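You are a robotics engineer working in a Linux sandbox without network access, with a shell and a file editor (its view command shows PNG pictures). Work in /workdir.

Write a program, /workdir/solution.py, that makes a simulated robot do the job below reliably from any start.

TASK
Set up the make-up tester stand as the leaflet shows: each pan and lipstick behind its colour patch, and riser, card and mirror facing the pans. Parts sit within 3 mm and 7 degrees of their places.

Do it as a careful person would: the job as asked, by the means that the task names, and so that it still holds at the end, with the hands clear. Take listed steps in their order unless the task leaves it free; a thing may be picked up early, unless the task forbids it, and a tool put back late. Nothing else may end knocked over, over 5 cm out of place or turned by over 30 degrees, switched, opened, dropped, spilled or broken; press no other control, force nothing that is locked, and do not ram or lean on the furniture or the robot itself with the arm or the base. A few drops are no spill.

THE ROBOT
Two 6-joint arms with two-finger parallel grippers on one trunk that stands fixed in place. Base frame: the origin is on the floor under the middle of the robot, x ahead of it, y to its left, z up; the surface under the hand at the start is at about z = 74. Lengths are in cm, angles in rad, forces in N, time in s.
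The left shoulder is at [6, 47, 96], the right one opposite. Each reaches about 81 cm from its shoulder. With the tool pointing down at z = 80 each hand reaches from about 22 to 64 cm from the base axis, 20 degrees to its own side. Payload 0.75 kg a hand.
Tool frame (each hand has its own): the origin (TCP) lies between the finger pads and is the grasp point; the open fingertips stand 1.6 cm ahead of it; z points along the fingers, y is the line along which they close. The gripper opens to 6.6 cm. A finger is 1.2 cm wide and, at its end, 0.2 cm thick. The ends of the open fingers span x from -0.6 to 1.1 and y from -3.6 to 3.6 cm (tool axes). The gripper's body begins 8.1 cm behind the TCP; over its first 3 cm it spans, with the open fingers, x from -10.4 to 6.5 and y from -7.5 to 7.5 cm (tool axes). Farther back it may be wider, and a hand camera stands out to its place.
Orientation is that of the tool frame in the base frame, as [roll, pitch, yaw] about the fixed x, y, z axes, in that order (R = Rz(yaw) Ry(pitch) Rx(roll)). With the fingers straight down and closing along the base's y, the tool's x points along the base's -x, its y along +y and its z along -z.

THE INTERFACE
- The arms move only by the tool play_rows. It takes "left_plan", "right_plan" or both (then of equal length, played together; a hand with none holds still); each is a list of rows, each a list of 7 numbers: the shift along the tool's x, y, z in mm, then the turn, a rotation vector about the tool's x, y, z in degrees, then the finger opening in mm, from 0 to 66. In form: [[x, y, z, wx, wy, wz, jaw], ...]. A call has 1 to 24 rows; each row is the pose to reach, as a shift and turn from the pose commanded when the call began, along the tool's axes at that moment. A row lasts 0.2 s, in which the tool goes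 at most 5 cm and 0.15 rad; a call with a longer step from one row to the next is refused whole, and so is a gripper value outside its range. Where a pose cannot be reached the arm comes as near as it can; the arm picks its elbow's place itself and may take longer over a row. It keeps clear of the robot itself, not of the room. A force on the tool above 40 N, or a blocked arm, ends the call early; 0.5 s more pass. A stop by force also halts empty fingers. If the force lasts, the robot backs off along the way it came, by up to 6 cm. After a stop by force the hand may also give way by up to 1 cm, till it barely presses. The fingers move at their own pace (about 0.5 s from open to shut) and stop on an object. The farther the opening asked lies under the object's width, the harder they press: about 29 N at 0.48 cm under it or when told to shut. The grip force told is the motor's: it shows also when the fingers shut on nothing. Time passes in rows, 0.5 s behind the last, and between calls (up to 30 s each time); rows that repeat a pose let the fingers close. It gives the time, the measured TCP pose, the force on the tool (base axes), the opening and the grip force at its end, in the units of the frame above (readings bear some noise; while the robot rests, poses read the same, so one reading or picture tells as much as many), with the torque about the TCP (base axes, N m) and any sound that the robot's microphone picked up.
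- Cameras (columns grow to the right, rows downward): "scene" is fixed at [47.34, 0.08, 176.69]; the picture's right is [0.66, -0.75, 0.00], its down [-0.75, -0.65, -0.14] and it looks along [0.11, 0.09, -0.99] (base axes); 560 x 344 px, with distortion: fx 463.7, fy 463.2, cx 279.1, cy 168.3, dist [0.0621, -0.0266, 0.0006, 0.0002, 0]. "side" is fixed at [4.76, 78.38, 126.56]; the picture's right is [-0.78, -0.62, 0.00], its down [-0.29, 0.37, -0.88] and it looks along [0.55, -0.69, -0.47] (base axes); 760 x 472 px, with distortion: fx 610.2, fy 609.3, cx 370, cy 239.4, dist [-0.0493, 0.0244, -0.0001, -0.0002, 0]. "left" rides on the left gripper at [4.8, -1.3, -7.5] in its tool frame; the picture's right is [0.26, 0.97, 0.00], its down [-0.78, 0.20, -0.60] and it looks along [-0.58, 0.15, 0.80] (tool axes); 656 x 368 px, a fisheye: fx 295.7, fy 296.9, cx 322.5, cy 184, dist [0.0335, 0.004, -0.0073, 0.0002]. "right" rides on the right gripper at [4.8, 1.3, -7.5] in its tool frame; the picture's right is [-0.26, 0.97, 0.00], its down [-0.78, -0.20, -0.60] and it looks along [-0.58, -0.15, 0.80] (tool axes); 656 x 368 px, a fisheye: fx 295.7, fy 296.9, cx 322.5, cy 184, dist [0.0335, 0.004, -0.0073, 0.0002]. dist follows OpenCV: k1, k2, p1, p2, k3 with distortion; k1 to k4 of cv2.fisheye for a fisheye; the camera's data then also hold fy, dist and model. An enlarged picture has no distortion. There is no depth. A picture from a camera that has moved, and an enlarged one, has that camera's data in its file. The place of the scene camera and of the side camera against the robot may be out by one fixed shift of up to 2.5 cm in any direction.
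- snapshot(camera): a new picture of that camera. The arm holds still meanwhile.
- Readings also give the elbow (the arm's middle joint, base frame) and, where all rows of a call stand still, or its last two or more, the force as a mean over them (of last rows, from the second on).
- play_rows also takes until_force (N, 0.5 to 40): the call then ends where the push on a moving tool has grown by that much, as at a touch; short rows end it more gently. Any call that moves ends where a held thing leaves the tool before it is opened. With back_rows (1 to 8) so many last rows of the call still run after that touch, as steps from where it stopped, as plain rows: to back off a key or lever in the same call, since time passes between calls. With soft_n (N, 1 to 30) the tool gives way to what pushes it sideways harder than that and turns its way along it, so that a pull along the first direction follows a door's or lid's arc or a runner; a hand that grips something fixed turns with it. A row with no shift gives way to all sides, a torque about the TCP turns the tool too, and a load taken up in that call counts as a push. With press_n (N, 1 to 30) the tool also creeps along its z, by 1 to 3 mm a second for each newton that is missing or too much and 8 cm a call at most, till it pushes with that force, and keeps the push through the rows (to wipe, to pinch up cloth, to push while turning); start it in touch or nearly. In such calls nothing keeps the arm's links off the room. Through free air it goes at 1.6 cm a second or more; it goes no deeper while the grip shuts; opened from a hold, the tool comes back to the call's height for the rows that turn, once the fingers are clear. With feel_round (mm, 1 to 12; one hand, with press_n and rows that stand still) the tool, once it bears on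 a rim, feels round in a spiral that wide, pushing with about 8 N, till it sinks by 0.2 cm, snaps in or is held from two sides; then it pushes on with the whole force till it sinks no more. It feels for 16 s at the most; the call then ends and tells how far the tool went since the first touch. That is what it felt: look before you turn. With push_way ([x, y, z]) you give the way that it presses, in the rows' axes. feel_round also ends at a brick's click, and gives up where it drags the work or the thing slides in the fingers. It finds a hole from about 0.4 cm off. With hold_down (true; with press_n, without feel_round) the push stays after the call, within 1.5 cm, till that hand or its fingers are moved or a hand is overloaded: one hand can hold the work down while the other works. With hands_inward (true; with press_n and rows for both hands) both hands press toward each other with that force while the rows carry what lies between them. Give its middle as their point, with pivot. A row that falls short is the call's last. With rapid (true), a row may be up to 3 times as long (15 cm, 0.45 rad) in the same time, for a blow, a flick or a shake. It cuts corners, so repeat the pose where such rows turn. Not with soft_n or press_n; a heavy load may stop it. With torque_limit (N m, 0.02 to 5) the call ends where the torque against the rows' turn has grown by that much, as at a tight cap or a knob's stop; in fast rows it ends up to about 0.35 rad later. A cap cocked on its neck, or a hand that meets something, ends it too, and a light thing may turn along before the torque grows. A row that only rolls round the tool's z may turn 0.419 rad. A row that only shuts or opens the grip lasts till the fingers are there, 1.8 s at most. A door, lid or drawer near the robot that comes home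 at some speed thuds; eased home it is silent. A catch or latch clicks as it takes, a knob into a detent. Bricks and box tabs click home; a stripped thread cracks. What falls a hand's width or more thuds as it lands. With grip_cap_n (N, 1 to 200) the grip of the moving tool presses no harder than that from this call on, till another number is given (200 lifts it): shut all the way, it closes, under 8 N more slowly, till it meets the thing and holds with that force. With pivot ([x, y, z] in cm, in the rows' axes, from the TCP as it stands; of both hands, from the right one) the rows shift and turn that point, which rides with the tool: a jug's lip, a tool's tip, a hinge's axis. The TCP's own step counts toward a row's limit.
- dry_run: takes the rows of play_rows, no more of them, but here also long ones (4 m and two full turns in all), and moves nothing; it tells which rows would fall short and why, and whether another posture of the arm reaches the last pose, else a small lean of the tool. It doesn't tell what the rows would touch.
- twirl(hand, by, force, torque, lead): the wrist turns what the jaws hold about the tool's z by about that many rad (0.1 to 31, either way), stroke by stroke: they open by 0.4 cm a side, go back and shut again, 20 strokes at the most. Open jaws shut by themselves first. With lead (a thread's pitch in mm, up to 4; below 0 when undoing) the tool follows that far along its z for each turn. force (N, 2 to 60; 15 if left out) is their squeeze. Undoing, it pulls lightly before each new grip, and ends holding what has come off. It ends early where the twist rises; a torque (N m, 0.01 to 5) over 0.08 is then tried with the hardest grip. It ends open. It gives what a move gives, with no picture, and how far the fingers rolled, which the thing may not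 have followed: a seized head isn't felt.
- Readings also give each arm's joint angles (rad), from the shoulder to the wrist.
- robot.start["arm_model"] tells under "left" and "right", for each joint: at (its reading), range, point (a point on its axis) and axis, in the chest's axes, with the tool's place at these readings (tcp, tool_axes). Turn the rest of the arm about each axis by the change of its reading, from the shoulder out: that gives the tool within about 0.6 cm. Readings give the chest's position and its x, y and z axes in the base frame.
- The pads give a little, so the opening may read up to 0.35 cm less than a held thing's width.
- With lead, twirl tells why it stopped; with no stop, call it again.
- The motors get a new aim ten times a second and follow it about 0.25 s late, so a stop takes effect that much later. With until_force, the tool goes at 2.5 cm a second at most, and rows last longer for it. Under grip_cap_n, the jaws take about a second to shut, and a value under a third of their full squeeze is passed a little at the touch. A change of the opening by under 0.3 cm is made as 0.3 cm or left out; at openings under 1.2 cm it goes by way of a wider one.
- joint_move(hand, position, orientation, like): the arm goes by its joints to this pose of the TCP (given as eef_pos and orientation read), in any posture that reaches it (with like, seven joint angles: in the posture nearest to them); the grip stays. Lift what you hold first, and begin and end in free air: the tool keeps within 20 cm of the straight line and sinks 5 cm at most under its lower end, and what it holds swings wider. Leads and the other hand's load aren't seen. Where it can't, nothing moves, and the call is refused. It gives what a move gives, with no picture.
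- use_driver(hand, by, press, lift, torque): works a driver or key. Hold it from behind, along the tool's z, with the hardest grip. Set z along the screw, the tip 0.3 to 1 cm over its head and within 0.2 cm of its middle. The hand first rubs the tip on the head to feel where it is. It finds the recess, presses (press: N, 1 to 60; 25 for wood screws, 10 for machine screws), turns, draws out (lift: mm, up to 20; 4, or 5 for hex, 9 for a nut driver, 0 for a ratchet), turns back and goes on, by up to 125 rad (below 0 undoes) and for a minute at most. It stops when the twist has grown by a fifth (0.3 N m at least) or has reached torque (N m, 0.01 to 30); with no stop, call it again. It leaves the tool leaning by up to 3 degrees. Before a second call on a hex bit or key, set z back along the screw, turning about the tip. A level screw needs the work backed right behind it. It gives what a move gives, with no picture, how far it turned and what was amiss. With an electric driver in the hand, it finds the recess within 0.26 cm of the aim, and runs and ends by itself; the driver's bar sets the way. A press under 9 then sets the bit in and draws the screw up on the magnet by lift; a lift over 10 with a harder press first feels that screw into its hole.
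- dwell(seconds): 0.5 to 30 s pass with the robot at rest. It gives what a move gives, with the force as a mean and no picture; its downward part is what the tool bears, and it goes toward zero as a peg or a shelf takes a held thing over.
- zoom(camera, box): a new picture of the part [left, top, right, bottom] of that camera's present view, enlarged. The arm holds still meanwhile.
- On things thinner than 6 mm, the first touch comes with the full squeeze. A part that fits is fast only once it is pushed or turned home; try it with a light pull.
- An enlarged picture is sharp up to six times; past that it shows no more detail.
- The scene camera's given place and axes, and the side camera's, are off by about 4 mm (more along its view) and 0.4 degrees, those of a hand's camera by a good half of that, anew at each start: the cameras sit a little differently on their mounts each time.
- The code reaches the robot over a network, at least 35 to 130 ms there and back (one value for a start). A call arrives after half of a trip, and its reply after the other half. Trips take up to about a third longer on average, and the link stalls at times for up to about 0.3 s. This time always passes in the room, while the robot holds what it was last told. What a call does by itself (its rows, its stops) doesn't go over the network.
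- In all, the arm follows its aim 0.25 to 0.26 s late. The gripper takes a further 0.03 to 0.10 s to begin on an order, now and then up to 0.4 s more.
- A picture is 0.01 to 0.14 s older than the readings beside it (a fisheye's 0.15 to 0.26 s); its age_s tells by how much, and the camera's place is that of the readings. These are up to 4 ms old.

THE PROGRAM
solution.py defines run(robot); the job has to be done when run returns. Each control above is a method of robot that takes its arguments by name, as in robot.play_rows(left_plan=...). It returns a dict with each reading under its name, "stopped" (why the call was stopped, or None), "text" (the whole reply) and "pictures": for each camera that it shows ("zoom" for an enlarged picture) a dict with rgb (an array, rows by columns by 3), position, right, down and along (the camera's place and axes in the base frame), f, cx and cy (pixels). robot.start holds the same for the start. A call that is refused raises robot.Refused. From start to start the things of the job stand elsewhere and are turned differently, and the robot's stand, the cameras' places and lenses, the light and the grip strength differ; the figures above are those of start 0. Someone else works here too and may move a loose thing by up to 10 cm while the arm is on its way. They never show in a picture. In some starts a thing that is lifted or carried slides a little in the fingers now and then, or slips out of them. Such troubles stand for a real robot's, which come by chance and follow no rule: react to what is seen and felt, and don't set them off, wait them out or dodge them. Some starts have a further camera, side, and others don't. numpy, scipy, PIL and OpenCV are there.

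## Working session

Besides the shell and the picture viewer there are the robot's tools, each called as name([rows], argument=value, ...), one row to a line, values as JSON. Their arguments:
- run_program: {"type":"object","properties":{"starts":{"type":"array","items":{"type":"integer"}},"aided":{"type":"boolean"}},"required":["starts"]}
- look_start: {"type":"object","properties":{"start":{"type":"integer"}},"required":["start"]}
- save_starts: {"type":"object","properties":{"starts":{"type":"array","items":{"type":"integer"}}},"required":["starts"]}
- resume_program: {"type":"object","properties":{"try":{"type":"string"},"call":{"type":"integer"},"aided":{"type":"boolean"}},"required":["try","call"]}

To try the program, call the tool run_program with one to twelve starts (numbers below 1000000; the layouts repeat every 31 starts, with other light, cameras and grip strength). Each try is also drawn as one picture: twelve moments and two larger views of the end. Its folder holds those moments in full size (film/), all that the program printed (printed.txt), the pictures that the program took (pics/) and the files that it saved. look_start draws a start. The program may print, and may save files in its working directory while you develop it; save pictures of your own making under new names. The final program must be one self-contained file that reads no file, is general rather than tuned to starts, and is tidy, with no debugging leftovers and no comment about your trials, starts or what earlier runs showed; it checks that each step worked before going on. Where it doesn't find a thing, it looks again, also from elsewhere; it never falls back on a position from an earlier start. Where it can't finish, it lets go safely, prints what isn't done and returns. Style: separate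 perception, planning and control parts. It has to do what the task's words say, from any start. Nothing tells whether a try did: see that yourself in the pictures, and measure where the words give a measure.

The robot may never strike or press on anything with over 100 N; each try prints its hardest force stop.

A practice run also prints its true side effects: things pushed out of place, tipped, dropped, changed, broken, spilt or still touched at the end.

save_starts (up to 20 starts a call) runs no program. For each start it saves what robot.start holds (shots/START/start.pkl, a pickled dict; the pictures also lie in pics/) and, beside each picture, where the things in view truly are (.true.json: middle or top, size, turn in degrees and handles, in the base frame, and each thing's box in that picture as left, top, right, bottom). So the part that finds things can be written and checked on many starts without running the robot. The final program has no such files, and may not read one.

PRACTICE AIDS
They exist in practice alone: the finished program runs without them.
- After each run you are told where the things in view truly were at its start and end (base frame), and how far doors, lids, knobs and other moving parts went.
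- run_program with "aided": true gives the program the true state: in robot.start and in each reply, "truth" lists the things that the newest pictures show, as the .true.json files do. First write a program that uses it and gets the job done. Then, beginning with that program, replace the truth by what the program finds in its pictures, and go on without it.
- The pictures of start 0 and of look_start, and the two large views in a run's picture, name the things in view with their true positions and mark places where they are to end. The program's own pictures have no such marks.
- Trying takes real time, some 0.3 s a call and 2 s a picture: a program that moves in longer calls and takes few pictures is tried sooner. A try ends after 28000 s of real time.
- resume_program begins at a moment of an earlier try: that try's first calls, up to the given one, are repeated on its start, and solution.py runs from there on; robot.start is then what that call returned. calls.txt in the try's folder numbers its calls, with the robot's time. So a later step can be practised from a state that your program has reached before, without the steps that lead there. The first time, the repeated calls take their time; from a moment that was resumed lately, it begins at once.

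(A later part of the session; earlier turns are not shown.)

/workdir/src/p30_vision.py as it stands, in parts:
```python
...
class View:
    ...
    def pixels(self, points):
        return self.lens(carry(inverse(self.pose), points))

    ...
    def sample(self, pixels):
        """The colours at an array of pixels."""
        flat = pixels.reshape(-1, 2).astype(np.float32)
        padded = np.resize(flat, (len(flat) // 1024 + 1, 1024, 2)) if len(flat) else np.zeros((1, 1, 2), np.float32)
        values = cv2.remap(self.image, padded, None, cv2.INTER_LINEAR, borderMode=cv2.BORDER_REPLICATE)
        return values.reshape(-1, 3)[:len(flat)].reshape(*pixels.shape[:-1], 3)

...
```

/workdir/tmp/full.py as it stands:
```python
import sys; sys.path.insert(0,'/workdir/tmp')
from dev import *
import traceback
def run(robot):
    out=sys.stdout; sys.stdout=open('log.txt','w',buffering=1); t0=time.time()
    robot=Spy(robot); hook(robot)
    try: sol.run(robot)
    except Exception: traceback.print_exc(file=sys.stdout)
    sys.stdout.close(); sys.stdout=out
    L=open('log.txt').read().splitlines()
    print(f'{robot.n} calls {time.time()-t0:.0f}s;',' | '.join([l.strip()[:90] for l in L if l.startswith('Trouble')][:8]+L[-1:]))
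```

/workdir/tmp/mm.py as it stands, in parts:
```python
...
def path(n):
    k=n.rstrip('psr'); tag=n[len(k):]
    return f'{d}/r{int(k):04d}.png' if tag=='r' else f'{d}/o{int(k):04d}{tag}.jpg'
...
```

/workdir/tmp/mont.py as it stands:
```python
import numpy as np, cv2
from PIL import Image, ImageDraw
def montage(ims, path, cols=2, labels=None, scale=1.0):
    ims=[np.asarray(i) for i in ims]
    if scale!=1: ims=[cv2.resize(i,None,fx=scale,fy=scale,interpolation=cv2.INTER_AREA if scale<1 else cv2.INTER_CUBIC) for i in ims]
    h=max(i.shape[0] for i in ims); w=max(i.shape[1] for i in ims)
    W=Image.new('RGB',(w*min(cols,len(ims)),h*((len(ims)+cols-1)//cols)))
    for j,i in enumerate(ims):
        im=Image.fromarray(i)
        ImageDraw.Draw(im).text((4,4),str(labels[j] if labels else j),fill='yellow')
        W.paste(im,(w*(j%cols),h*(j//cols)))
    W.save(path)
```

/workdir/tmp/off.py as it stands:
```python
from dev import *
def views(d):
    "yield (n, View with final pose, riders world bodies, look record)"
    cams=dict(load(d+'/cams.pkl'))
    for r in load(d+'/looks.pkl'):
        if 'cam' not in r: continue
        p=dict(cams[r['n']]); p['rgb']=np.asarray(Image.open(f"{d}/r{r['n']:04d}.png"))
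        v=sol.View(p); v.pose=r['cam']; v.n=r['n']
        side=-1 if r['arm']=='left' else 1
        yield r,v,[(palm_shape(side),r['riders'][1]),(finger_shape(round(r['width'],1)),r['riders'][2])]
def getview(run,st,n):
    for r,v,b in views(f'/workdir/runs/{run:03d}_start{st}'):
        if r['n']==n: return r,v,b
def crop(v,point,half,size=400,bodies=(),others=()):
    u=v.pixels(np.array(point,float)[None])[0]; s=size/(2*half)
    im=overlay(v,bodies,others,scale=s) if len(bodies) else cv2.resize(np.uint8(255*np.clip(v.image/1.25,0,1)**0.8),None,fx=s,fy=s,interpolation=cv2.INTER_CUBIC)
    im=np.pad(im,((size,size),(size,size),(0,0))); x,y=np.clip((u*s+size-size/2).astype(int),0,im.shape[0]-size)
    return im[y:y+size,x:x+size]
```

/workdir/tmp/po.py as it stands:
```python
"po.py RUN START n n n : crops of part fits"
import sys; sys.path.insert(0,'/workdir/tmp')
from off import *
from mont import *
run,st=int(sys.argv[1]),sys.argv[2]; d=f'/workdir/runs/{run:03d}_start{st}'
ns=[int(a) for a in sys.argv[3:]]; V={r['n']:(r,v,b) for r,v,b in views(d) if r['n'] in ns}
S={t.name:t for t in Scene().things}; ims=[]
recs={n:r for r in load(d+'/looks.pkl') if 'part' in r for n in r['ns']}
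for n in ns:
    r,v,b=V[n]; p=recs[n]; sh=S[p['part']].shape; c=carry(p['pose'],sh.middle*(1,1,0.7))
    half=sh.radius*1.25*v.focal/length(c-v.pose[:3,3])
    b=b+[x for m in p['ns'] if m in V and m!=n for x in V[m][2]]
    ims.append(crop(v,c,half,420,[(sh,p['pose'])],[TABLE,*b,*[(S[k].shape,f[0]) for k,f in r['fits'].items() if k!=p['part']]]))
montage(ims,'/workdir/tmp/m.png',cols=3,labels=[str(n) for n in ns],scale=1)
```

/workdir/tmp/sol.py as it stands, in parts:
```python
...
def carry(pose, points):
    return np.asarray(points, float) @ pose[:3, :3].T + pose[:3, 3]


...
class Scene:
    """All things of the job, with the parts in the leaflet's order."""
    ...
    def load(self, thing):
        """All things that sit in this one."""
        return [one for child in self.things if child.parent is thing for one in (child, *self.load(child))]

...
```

```bash
cd /workdir; grep -v "^  look\|^  part\|^  found" runs/018_start0/log.txt | cut -c1-330
```

```text
== riser call 21
riser cost 0.9 [('left', 10, 0.0), ('left', 10, 0.0)] 2 0
   miss [-0.32 -0.09  1.11] [-0.6  0.3  0. ]
   miss [-0.01 -0.05  1.21] [-0.3 -0.1 -0.3]
   sunk [-0.03  0.05  0.49]
   miss [0.13 0.36 1.76] [0.6 0.1 0.3]
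   miss [ 0.   -0.03  1.15] [-0.1 -0.4 -0.3]
   sunk [-0.07  0.04 -0.02]
   seen [ 0.11 -0.03 -0.07] 0.2
   left [-0.03  0.04  0.15] [-0.7  1.5 -0.9] 0.65 0.96
TRIAL orange lipstick (0.28, 0) ('wig', 0.4, 0.35) from [ 0.25 -0.05  1.63] [-0.1  0.1  0.1]
  AFTER [0.03 0.1  1.04] [-0.  -0.2  0.1] 4.8s
  SEEN  [-0.01  0.09  1.08] [0.1 0.4 0.2]
  UP    [-0.06  0.    2.19] [-0.3  0.4  0.1]
TRIAL orange lipstick (-0.28, 0) ('wig', 0.4, 0.35) from [-0.23 -0.    1.69] [ 0.1 -0.4  0.1]
  AFTER [-0.47  0.16  1.19] [ 0.2 -0.2  0.1] 4.4s
  SEEN  [-0.47  0.15  1.17] [ 0.3 -0.1  0.2]
  UP    [-0.42  0.11  2.19] [ 0.3 -0.2  0.3]
TRIAL orange lipstick (0, 0.28) ('wig', 0.4, 0.35) from [-0.01  0.25  1.66] [-0.3 -0.1  0.1]
  AFTER [-0.16  0.14  1.02] [-0.3 -0.3 -0. ] 4.7s
  SEEN  [-0.19  0.15  0.98] [-0.2 -0.1  0.1]
  UP    [-0.21  0.03  2.27] [-0.2  0.  -0.2]
TRIAL orange lipstick (0.28, 0) ('feel', 3, 5) from [0.25 0.01 1.67] [ 0.2  0.2 -0.2]
  TEXT t: 226.0 left_eef_pos: [58.29, 15.17, 82.67] left_orientation: [-3.126, 0.586, 3.021] left_force: [-9.0, 4.3, 7.7] left_mean force: [-0.26, -1.14, 6.58] left_wrist_torque: [-0.03, 0.02, 0.13] left_gripper_width: 1.8 left_finger_force: 29.1 left_joint angles: [0.63, 0.756, 0.0, 1.316, -0.478, 0.593, 0.84] left_elbow: [26.1
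  AFTER [1.61 0.51 1.28] [-1.2 -1.9 -1.1] 14.6s
  SEEN  [1.57 0.5  1.33] [-1.5 -1.7 -1. ]
  UP    [1.73 0.86 1.68] [-0.8 -1.3 -0.7]
TRIAL orange lipstick (-0.28, 0) ('feel', 3, 5) from [-0.27 -0.03  1.69] [0.  0.1 0.1]
  TEXT t: 254.5 left_eef_pos: [57.87, 14.38, 82.61] left_orientation: [3.136, 0.611, 2.996] left_force: [11.8, -0.6, 7.2] left_mean force: [0.01, 0.09, 6.24] left_wrist_torque: [0.35, 0.01, 0.15] left_gripper_width: 1.8 left_finger_force: 29.2 left_joint angles: [0.654, 0.757, 0.0, 1.326, -0.546, 0.581, 0.899] left_elbow: [25.79
  AFTER [ 1.43 -0.21  1.26] [-0.3 -3.  -1.9] 20.0s
  SEEN  [ 1.31 -0.17  1.29] [-0.4 -2.3 -1.8]
  UP    [ 0.35 -1.63  2.1 ] [-1.2 -1.5 -2.7]
TRIAL orange lipstick (0, 0.28) ('feel', 8, 5) from [ 0.17 -0.01  1.95] [-0.3 -0.6 -0.1]
  TEXT t: 283.6 left_eef_pos: [56.13, 14.4, 83.27] left_orientation: [3.12, 0.555, 3.04] left_force: [11.5, -6.0, 9.9] left_mean force: [0.46, -0.72, 11.01] left_wrist_torque: [0.12, -0.14, 0.16] left_gripper_width: 1.8 left_finger_force: 29.3 left_joint angles: [0.679, 0.73, 0.0, 1.33, -0.506, 0.677, 0.916] left_elbow: [24.99, 
  AFTER [-0.67 -0.33  1.9 ] [0.7 0.  1. ] 12.9s
  SEEN  [-0.48 -0.35  2.  ] [-0.  -2.9  0.9]
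  UP    [-0.99 -0.66  2.13] [ 0.  -2.1  0.6]
== orange lipstick call 119
orange lipstick cost 0.01 [('left', 27, 0.0), ('left', 27, 0.0)] 2 0
   miss [ 0.06 -0.21  2.02] [-0.3  0.6  0.1]
   miss [ 0.1  -0.07  2.01] [ 0.3 -0.4  0.3]
   miss [ 0.18 -0.03  2.  ] [-0.1 -1.   0.1]
   miss [ 0.27 -0.01  2.  ] [ 0.1 -0.8 -0.1]
   sunk [ 0.34 -0.06  1.98]
   miss [ 0.04 -0.02  1.99] [-0.4  0.9 -0.2]
   sunk [ 0.49 -0.06  1.92]
   miss [-0.08 -0.03  2.02] [-0.4  4.4 -0.1]
   miss [ 0.13 -0.01  2.01] [-0.1  1.8 -0.3]
   miss [ 0.16 -0.04  2.03] [-0.8  1.5 -1.3]
   miss [0.1  0.01 2.04] [ 0.3 -0.3  0.2]
   sunk [0.42 0.02 1.94]
   miss [-0.01 -0.09  2.06] [0.1 4.6 0.2]
   miss [ 0.09 -0.1   1.97] [-0.7  1.3  0.2]
   miss [ 0.04 -0.09  2.02] [-0.2 -0.3  0.1]
   miss [ 0.07 -0.07  2.01] [-0.4 -0.7  0.4]
   sunk [ 0.29 -0.07  1.71]
   miss [-0.08  0.1   2.04] [ 0.5  0.1 -0.1]
   miss [0.05 0.08 1.99] [-0.1 -0.1  0.2]
   miss [0.13 0.03 2.  ] [-0.  -0.2  0.1]
   miss [ 0.1  -0.02  1.99] [-0.3 -0.1  0.2]
   sunk [0.15 0.03 1.41]
   miss [-0.23  0.08  2.1 ] [0.1 1.2 0.5]
   miss [-0.06  0.07  2.07] [-0.2  4.1  0.1]
   miss [0.07 0.08 1.98] [0.1 2.4 0.2]
   miss [0.08 0.03 1.98] [ 0.4  0.7 -0. ]
   sunk [ 0.32 -0.08  1.93]
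Trouble: the orange lipstick did not go in.
Trouble: no way was found for the orange lipstick.
orange lipstick cost 0.01 [('left', 25, 0.0), ('left', 25, 0.0)] 2 0
Trouble: the orange lipstick is not where it was.
orange lipstick cost 0.01 [('left', 25, 0.0), ('left', 25, 0.0)] 2 0
Trouble: the orange lipstick is not where it was.
orange lipstick cost 0.01 [('left', 25, 0.0), ('left', 25, 0.0)] 2 0
   miss [-0.09  0.04  1.43] [ 0.3  1.2 -0.3]
   miss [0.08 0.1  1.64] [ 0.8 -0.7  1.1]
   miss [-0.04 -0.    1.73] [-0.1  0.1 -0.1]
   sunk [ 0.34 -0.03  1.42]
   miss [-0.04  0.01  1.74] [-0.1 -0.2  0.1]
   sunk [0.27 0.02 1.44]
   miss [-0.15 -0.07  1.64] [-0.1  0.9 -0.5]
   miss [-0.07 -0.04  1.79] [-0.2  0.  -0.2]
   miss [-0.02 -0.03  1.76] [-0.2  0.  -0.2]
   sunk [0.21 0.01 1.42]
   miss [0.03 0.02 1.72] [ 0.  -0.7  0.2]
   sunk [ 0.17 -0.04  1.4 ]
   miss [ 0.08 -0.15  1.77] [-0.5  1.  -0.3]
   miss [0.   0.04 1.82] [ 0.  -0.1  0.3]
   sunk [ 0.17 -0.04  1.39]
   miss [-0.03 -0.03  1.76] [-0.2  0.5 -0. ]
   sunk [ 0.15 -0.05  1.36]
Trouble: the orange lipstick did not go in.
orange lipstick cost 0.19 [('left', 25, 0.0), ('left', 25, 0.0)] 2 0
   miss [-0.16  0.01  0.1 ] [ 0.1 -0.4  0.5]
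   sunk [-0.   -0.03  0.1 ]
   seen [ 0.01 -0.02  0.11] 0.2
orange lipstick cost 0.19 [('left', 20, 0.0), ('left', 20, 0.0)] 2 0
   miss [0.05 0.04 1.74] [-0.   0.1  0.1]
   sunk [0.35 0.02 1.44]
   miss [-0.    0.08  1.72] [0.7 0.1 0.7]
   miss [ 0.04 -0.08  1.92] [-0.3  0.1 -0.2]
   miss [ 0.01 -0.05  1.74] [-0.2 -0.5 -0.1]
   sunk [ 0.4  -0.25  1.44]
   miss [0.03 0.02 1.78] [-0.1  0.6 -0.3]
   sunk [ 0.28 -0.04  1.43]
   miss [-0.05  0.05  1.71] [ 0.3 -0.4 -0.3]
   miss [-0.08 -0.12  1.77] [-0.2  1.3 -0. ]
   miss [0.27 0.03 2.  ] [ 0.6 -0.6  1. ]
   miss [-0.05 -0.07  1.9 ] [-0.3  0.6 -0.1]
   sunk [ 0.22 -0.13  1.42]
   miss [ 0.   -0.08  1.78] [-0.2 -0.5 -0.2]
   miss [-0.07  0.05  1.64] [-0.2  0.5  0. ]
   miss [-0.13  0.01  1.67] [ 0.1 -0.2  0.1]
   miss [-0.02 -0.02  1.77] [-0.1 -0.1 -0.2]
   sunk [ 0.16 -0.01  1.46]
   miss [-0.04 -0.03  1.73] [-0.  -0.2  0.1]
   sunk [ 0.17 -0.1   1.44]
Trouble: the orange lipstick did not go in.
orange lipstick cost 0.25 [('left', 19, 0.0), ('left', 19, 0.0)] 2 0
   miss [0.04 0.07 0.17] [-0.   0.3 -0.1]
   sunk [0.08 0.07 0.06]
   seen [0.12 0.06 0.08] 0.1
  STOPPED 442 stopped in row 5 (left hand): the force on the tool passed its limit at 40 N (the readings are from after the stop); the commanded pose is now the measured one | t: 761.4
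left_eef_pos: [53.32, 14.84, 80.01]
left_orientation: [-3.134, 0.37, 3.046]
left_force: [-0.2, -1.4, 5.2]
left_wrist_torque: [-0.13, 0.05, -0.03]
left_gripper_width: 2.58
left_finger_force: 2
Traceback (most recent call last):
  File "solution.py", line 39, in run
    try: main(robot)
         ~~~~^^^^^^^
  File "solution.py", line 31, in main
    arm.home_in(stop.seat.raised(stop.seat.depth+0.4)@inverse(part.offset),0.1); job.look_at_load(arm,True)
    ~~~~~~~~~~~^^^^^^^^^^^^^^^^^^^^^^^^^^^^^^^^^^^^^^^^^^^^^^^^^^^^^^^^^^^^^^^^
  File "/workdir/tmp/sol.py", line 1554, in home_in
    self.straight(pose)
    ~~~~~~~~~~~~~^^^^^^
  File "/workdir/tmp/sol.py", line 1549, in straight
    self.follow([self.calibration.solve(between(start, pose, share)) for share in eased(count)], free)
    ~~~~~~~~~~~^^^^^^^^^^^^^^^^^^^^^^^^^^^^^^^^^^^^^^^^^^^^^^^^^^^^^^^^^^^^^^^^^^^^^^^^^^^^^^^^^^^^^^^
  File "/workdir/tmp/sol.py", line 1533, in follow
    self.play(aims + aims[-1:])
    ~~~~~~~~~^^^^^^^^^^^^^^^^^^
  File "/workdir/tmp/sol.py", line 1519, in play
    raise Trouble(f"the {self.name} arm was stopped: {reply['stopped']}")
sol.Trouble: the left arm was stopped: stopped in row 5 (left hand): the force on the tool passed its limit at 40 N (the readings are from after the stop); the commanded pose is now the measured one
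```

```bash
cd /workdir
python3 tmp/po.py 17 0 371 376 385 399 400 433
```

```text
(no output)
```

View /workdir/tmp/m.png

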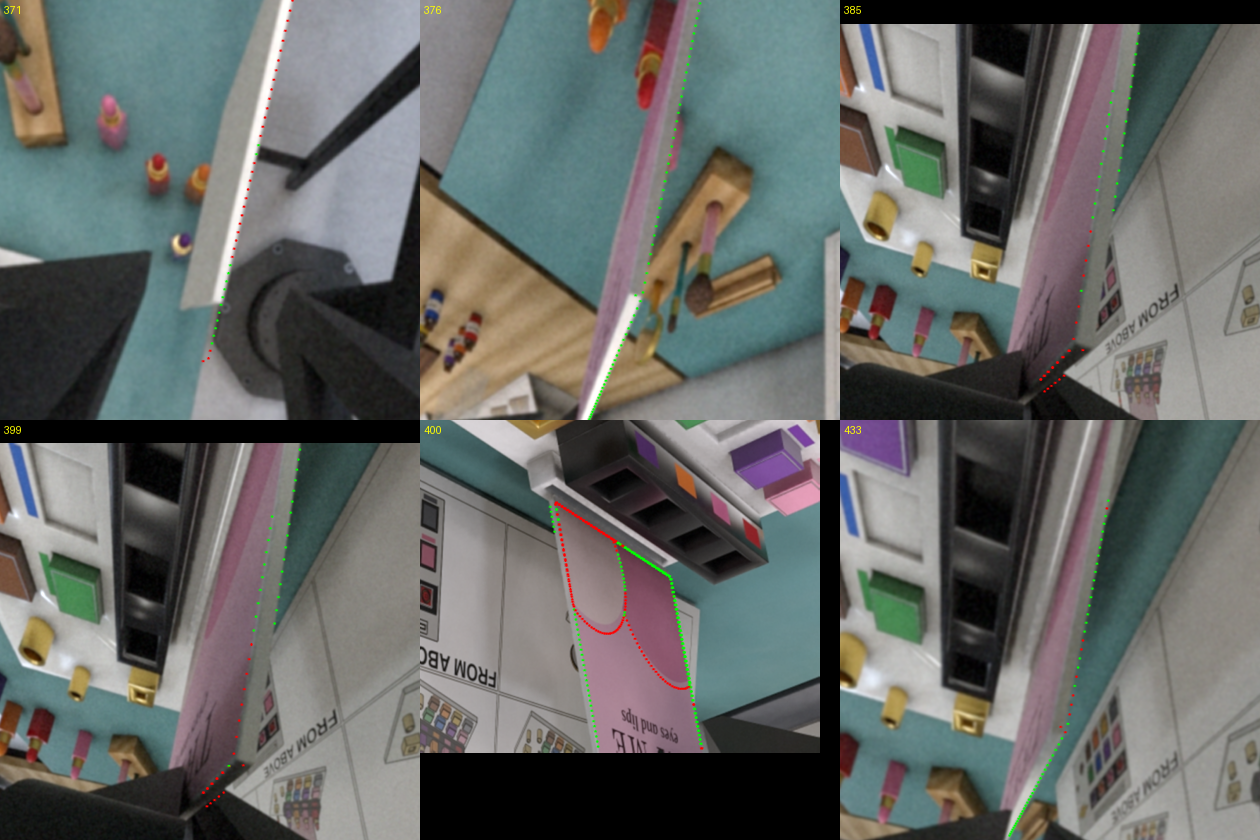

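```bash
cd /workdir && cat > tmp/t.py <<'EOF'
import sys; sys.path.insert(0,'/workdir/tmp')
from off import *
from mont import *
def rect(v,pose,x0,x1,y0,y1,s=30,g=1.0,y=-0.15):
    X,Y=np.meshgrid(np.arange(x0,x1,1/s),np.arange(y1,y0,-1/s)); P=np.stack([X,0*X+y,Y],-1)
    im=v.sample(v.pixels(carry(pose,P))); im=np.uint8(255*np.clip(im/g,0,1)**0.9).copy()
    def px(x,y): return (int((x-x0)*s),int((y1-y)*s))
    return im,px
d='/workdir/runs/017_start0'; V={r['n']:(r,v,b) for r,v,b in views(d)}
recs={n:r for r in load(d+'/looks.pkl') if 'part' in r for n in r['ns']}
ims=[]; S={t.name:t for t in Scene().things}
best=sorted([(f['card'][1],n) for n,(r,v,b) in V.items() if 'card' in (f:=r['fits'])],reverse=True); print(best[:30])
for n in (390,400,427,[n for _,n in best if n<356][0],[n for _,n in best if 433<n<460][0],[n for _,n in best if n>640][0]):
    r,v,b=V[n]; P=recs[n]['pose'] if n in recs and recs[n]['part']=='card' else r['fits']['card'][0]
    im,px=rect(v,P,-7,7,-1,14.5,g=1.1)
    for m in S['card'].shape.marks: cv2.polylines(im,[np.array([px(*p) for p in m.outline])],True,(0,200,0),1)
    ims.append(im)
montage(ims,'tmp/m.png',cols=3,labels=list('abcdef'),scale=1)
EOF
python3 tmp/t.py
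```

```text
[(468, 359), (366, 657), (356, 655), (352, 659), (308, 635), (282, 557), (280, 562), (274, 552), (271, 579), (271, 179), (269, 356), (267, 593), (266, 582), (266, 574), (262, 613), (262, 567), (260, 587), (257, 181), (254, 610), (254, 600), (253, 605), (226, 294), (199, 164), (193, 168), (185, 619), (185, 529), (178, 491), (174, 511), (173, 507), (164, 641)]
```

View /workdir/tmp/m.png

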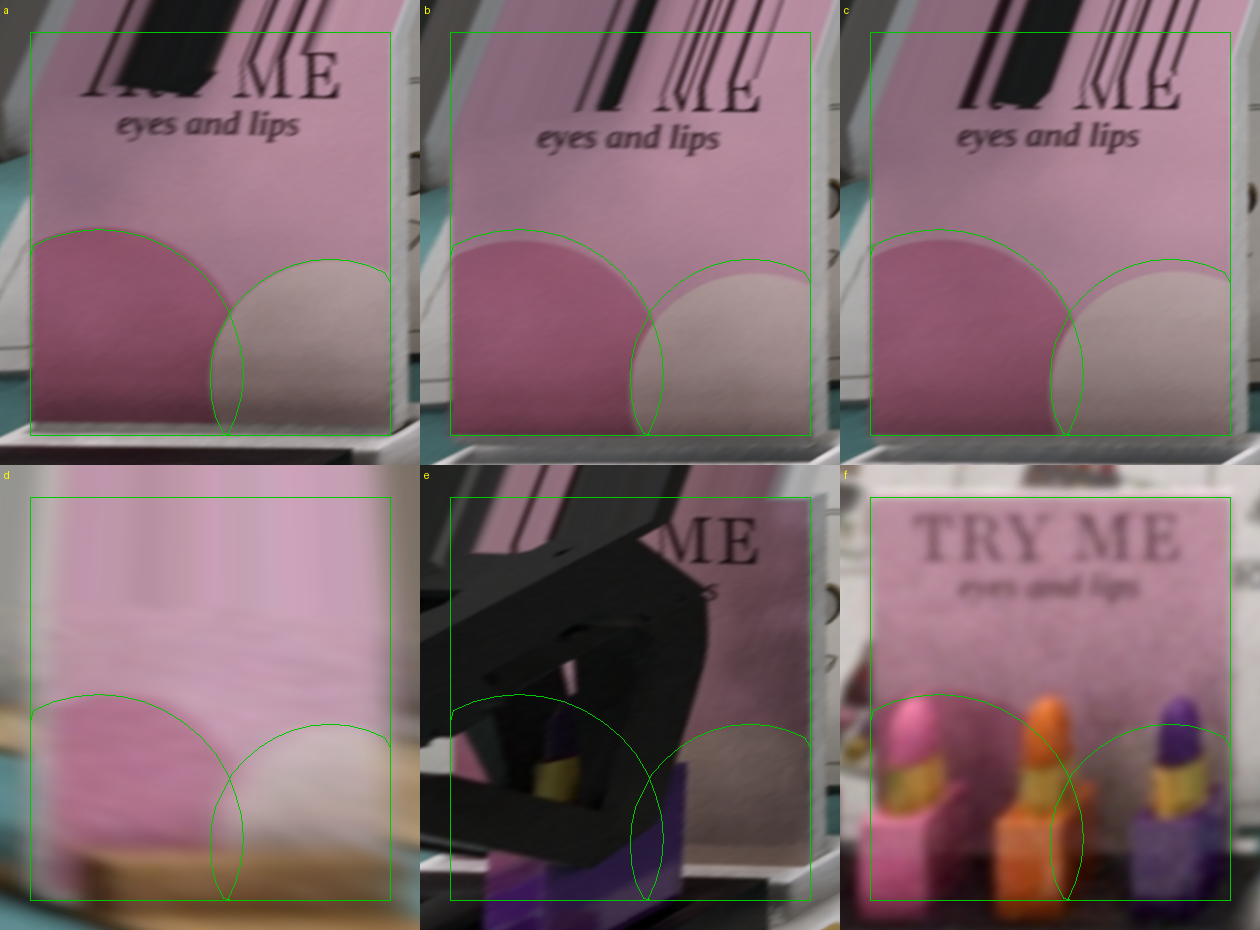

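```bash
cd /workdir && sed -n '/== mirror/,/== big/p' runs/017_start0/log.txt | cut -c1-120; python3 - <<'EOF'
import sys; sys.path.insert(0,'/workdir/tmp')
from off import *
ns=[n for r in load('runs/017_start0/looks.pkl') if r.get('part')=='mirror' for n in r['ns']]; print(ns)
import subprocess; subprocess.run(['python3','tmp/po.py','17','0',*map(str,[ns[0],ns[1],ns[-4],ns[-3],ns[-2],ns[-1]])])
EOF
```

```text
== mirror call 641
mirror cost 3.45 [('right', 45, 0.0), ('left', 63, 0.0)] 3 0
  look 645 r 0.13cm 0.3d base:0.8/0.8/347 1.0s
  look 647 r 0.07cm 0.1d base:0.8/0.8/398 0.9s
  look 649 r 0.03cm 0.2d base:0.8/0.8/340 0.7s
  look 655 r 0.14cm 0.6d base:0.8/0.9/523 1.7s
  part [655] 0.76/0.70/33 [-0.01 -0.32  0.15] [-1.6  0.3  1.6]
  look 657 l 0.43cm 0.5d base:0.8/0.9/538 roseL:0.4/0.7/179 1.0s
  part [657] 0.82/0.73/262 [ 0.07  0.42 -0.17] [ 1.6 -1.3  1.9]
  look 659 l 0.07cm 0.1d base:0.9/0.9/342 1.2s
  part [659] 0.65/0.82/210 [-0.01 -0.14  0.05] [ 0.3 -0.  -0.5]
  look 668 l 0.17cm 0.3d base:1.0/0.8/101 card:0.3/0.9/88 0.4s
  part [668] 0.63/0.90/102 [-0.    0.05  0.03] [ 0.6 -0.   0.1]
  look 672 l 0.02cm 0.1d base:1.0/0.8/92 card:0.2/0.8/88 0.4s
  look 673 r 0.08cm 0.2d base:0.5/0.9/393 card:0.1/0.7/48 1.6s
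  part [672, 673] 0.60/0.92/317 [ 0.02 -0.1   0.12] [-0.  -0.1 -1.4]
   miss [-0.09 -0.32  2.17] [-0.6  0.1 -1.5]
  look 676 l 0.02cm 0.1d base:1.0/0.7/98 card:0.3/0.9/93 0.6s
  look 677 r 0.04cm 0.1d base:0.5/0.9/381 card:0.1/0.7/43 1.2s
  part [676, 677] 0.67/0.92/325 [ 0.03 -0.13 -0.19] [-0.4 -0.1 -0.4]
   miss [ 0.04 -0.15  2.17] [-0.2 -0.1 -0.6]
  look 681 l 0.03cm 0.0d base:1.0/0.8/98 card:0.3/0.8/95 0.5s
  look 682 r 0.02cm 0.1d base:0.5/0.8/382 1.2s
  part [681, 682] 0.61/0.93/325 [-0.03  0.11  0.14] [0.3 0.1 0.1]
   miss [-0.03  0.06  2.37] [0.1 0.1 0. ]
   sunk [-0.01  0.06  1.53]
   sunk [0.02 0.15 0.27]
  look 685 l 0.09cm 0.1d base:0.9/0.8/107 card:0.1/0.8/48 0.4s
  part [685] 0.68/0.70/73 [-0.01 -0.26 -0.01] [-2.1  0.2 -0.1]
   seen [ 0.07 -0.14  0.32] 2.0
  look 688 l 0.05cm 0.1d base:0.9/0.8/202 card:0.2/0.7/64 0.5s
  part [688] 0.76/0.79/160 [-0.02  0.01  0.22] [-0.5  0.2  2.9]
   left [-0.02  0.01  0.22] [-0.5  0.2  2.9] 0.76 0.79
== big brush call 688
[655, 657, 659, 668, 672, 673, 676, 677, 681, 682, 685, 688]
```

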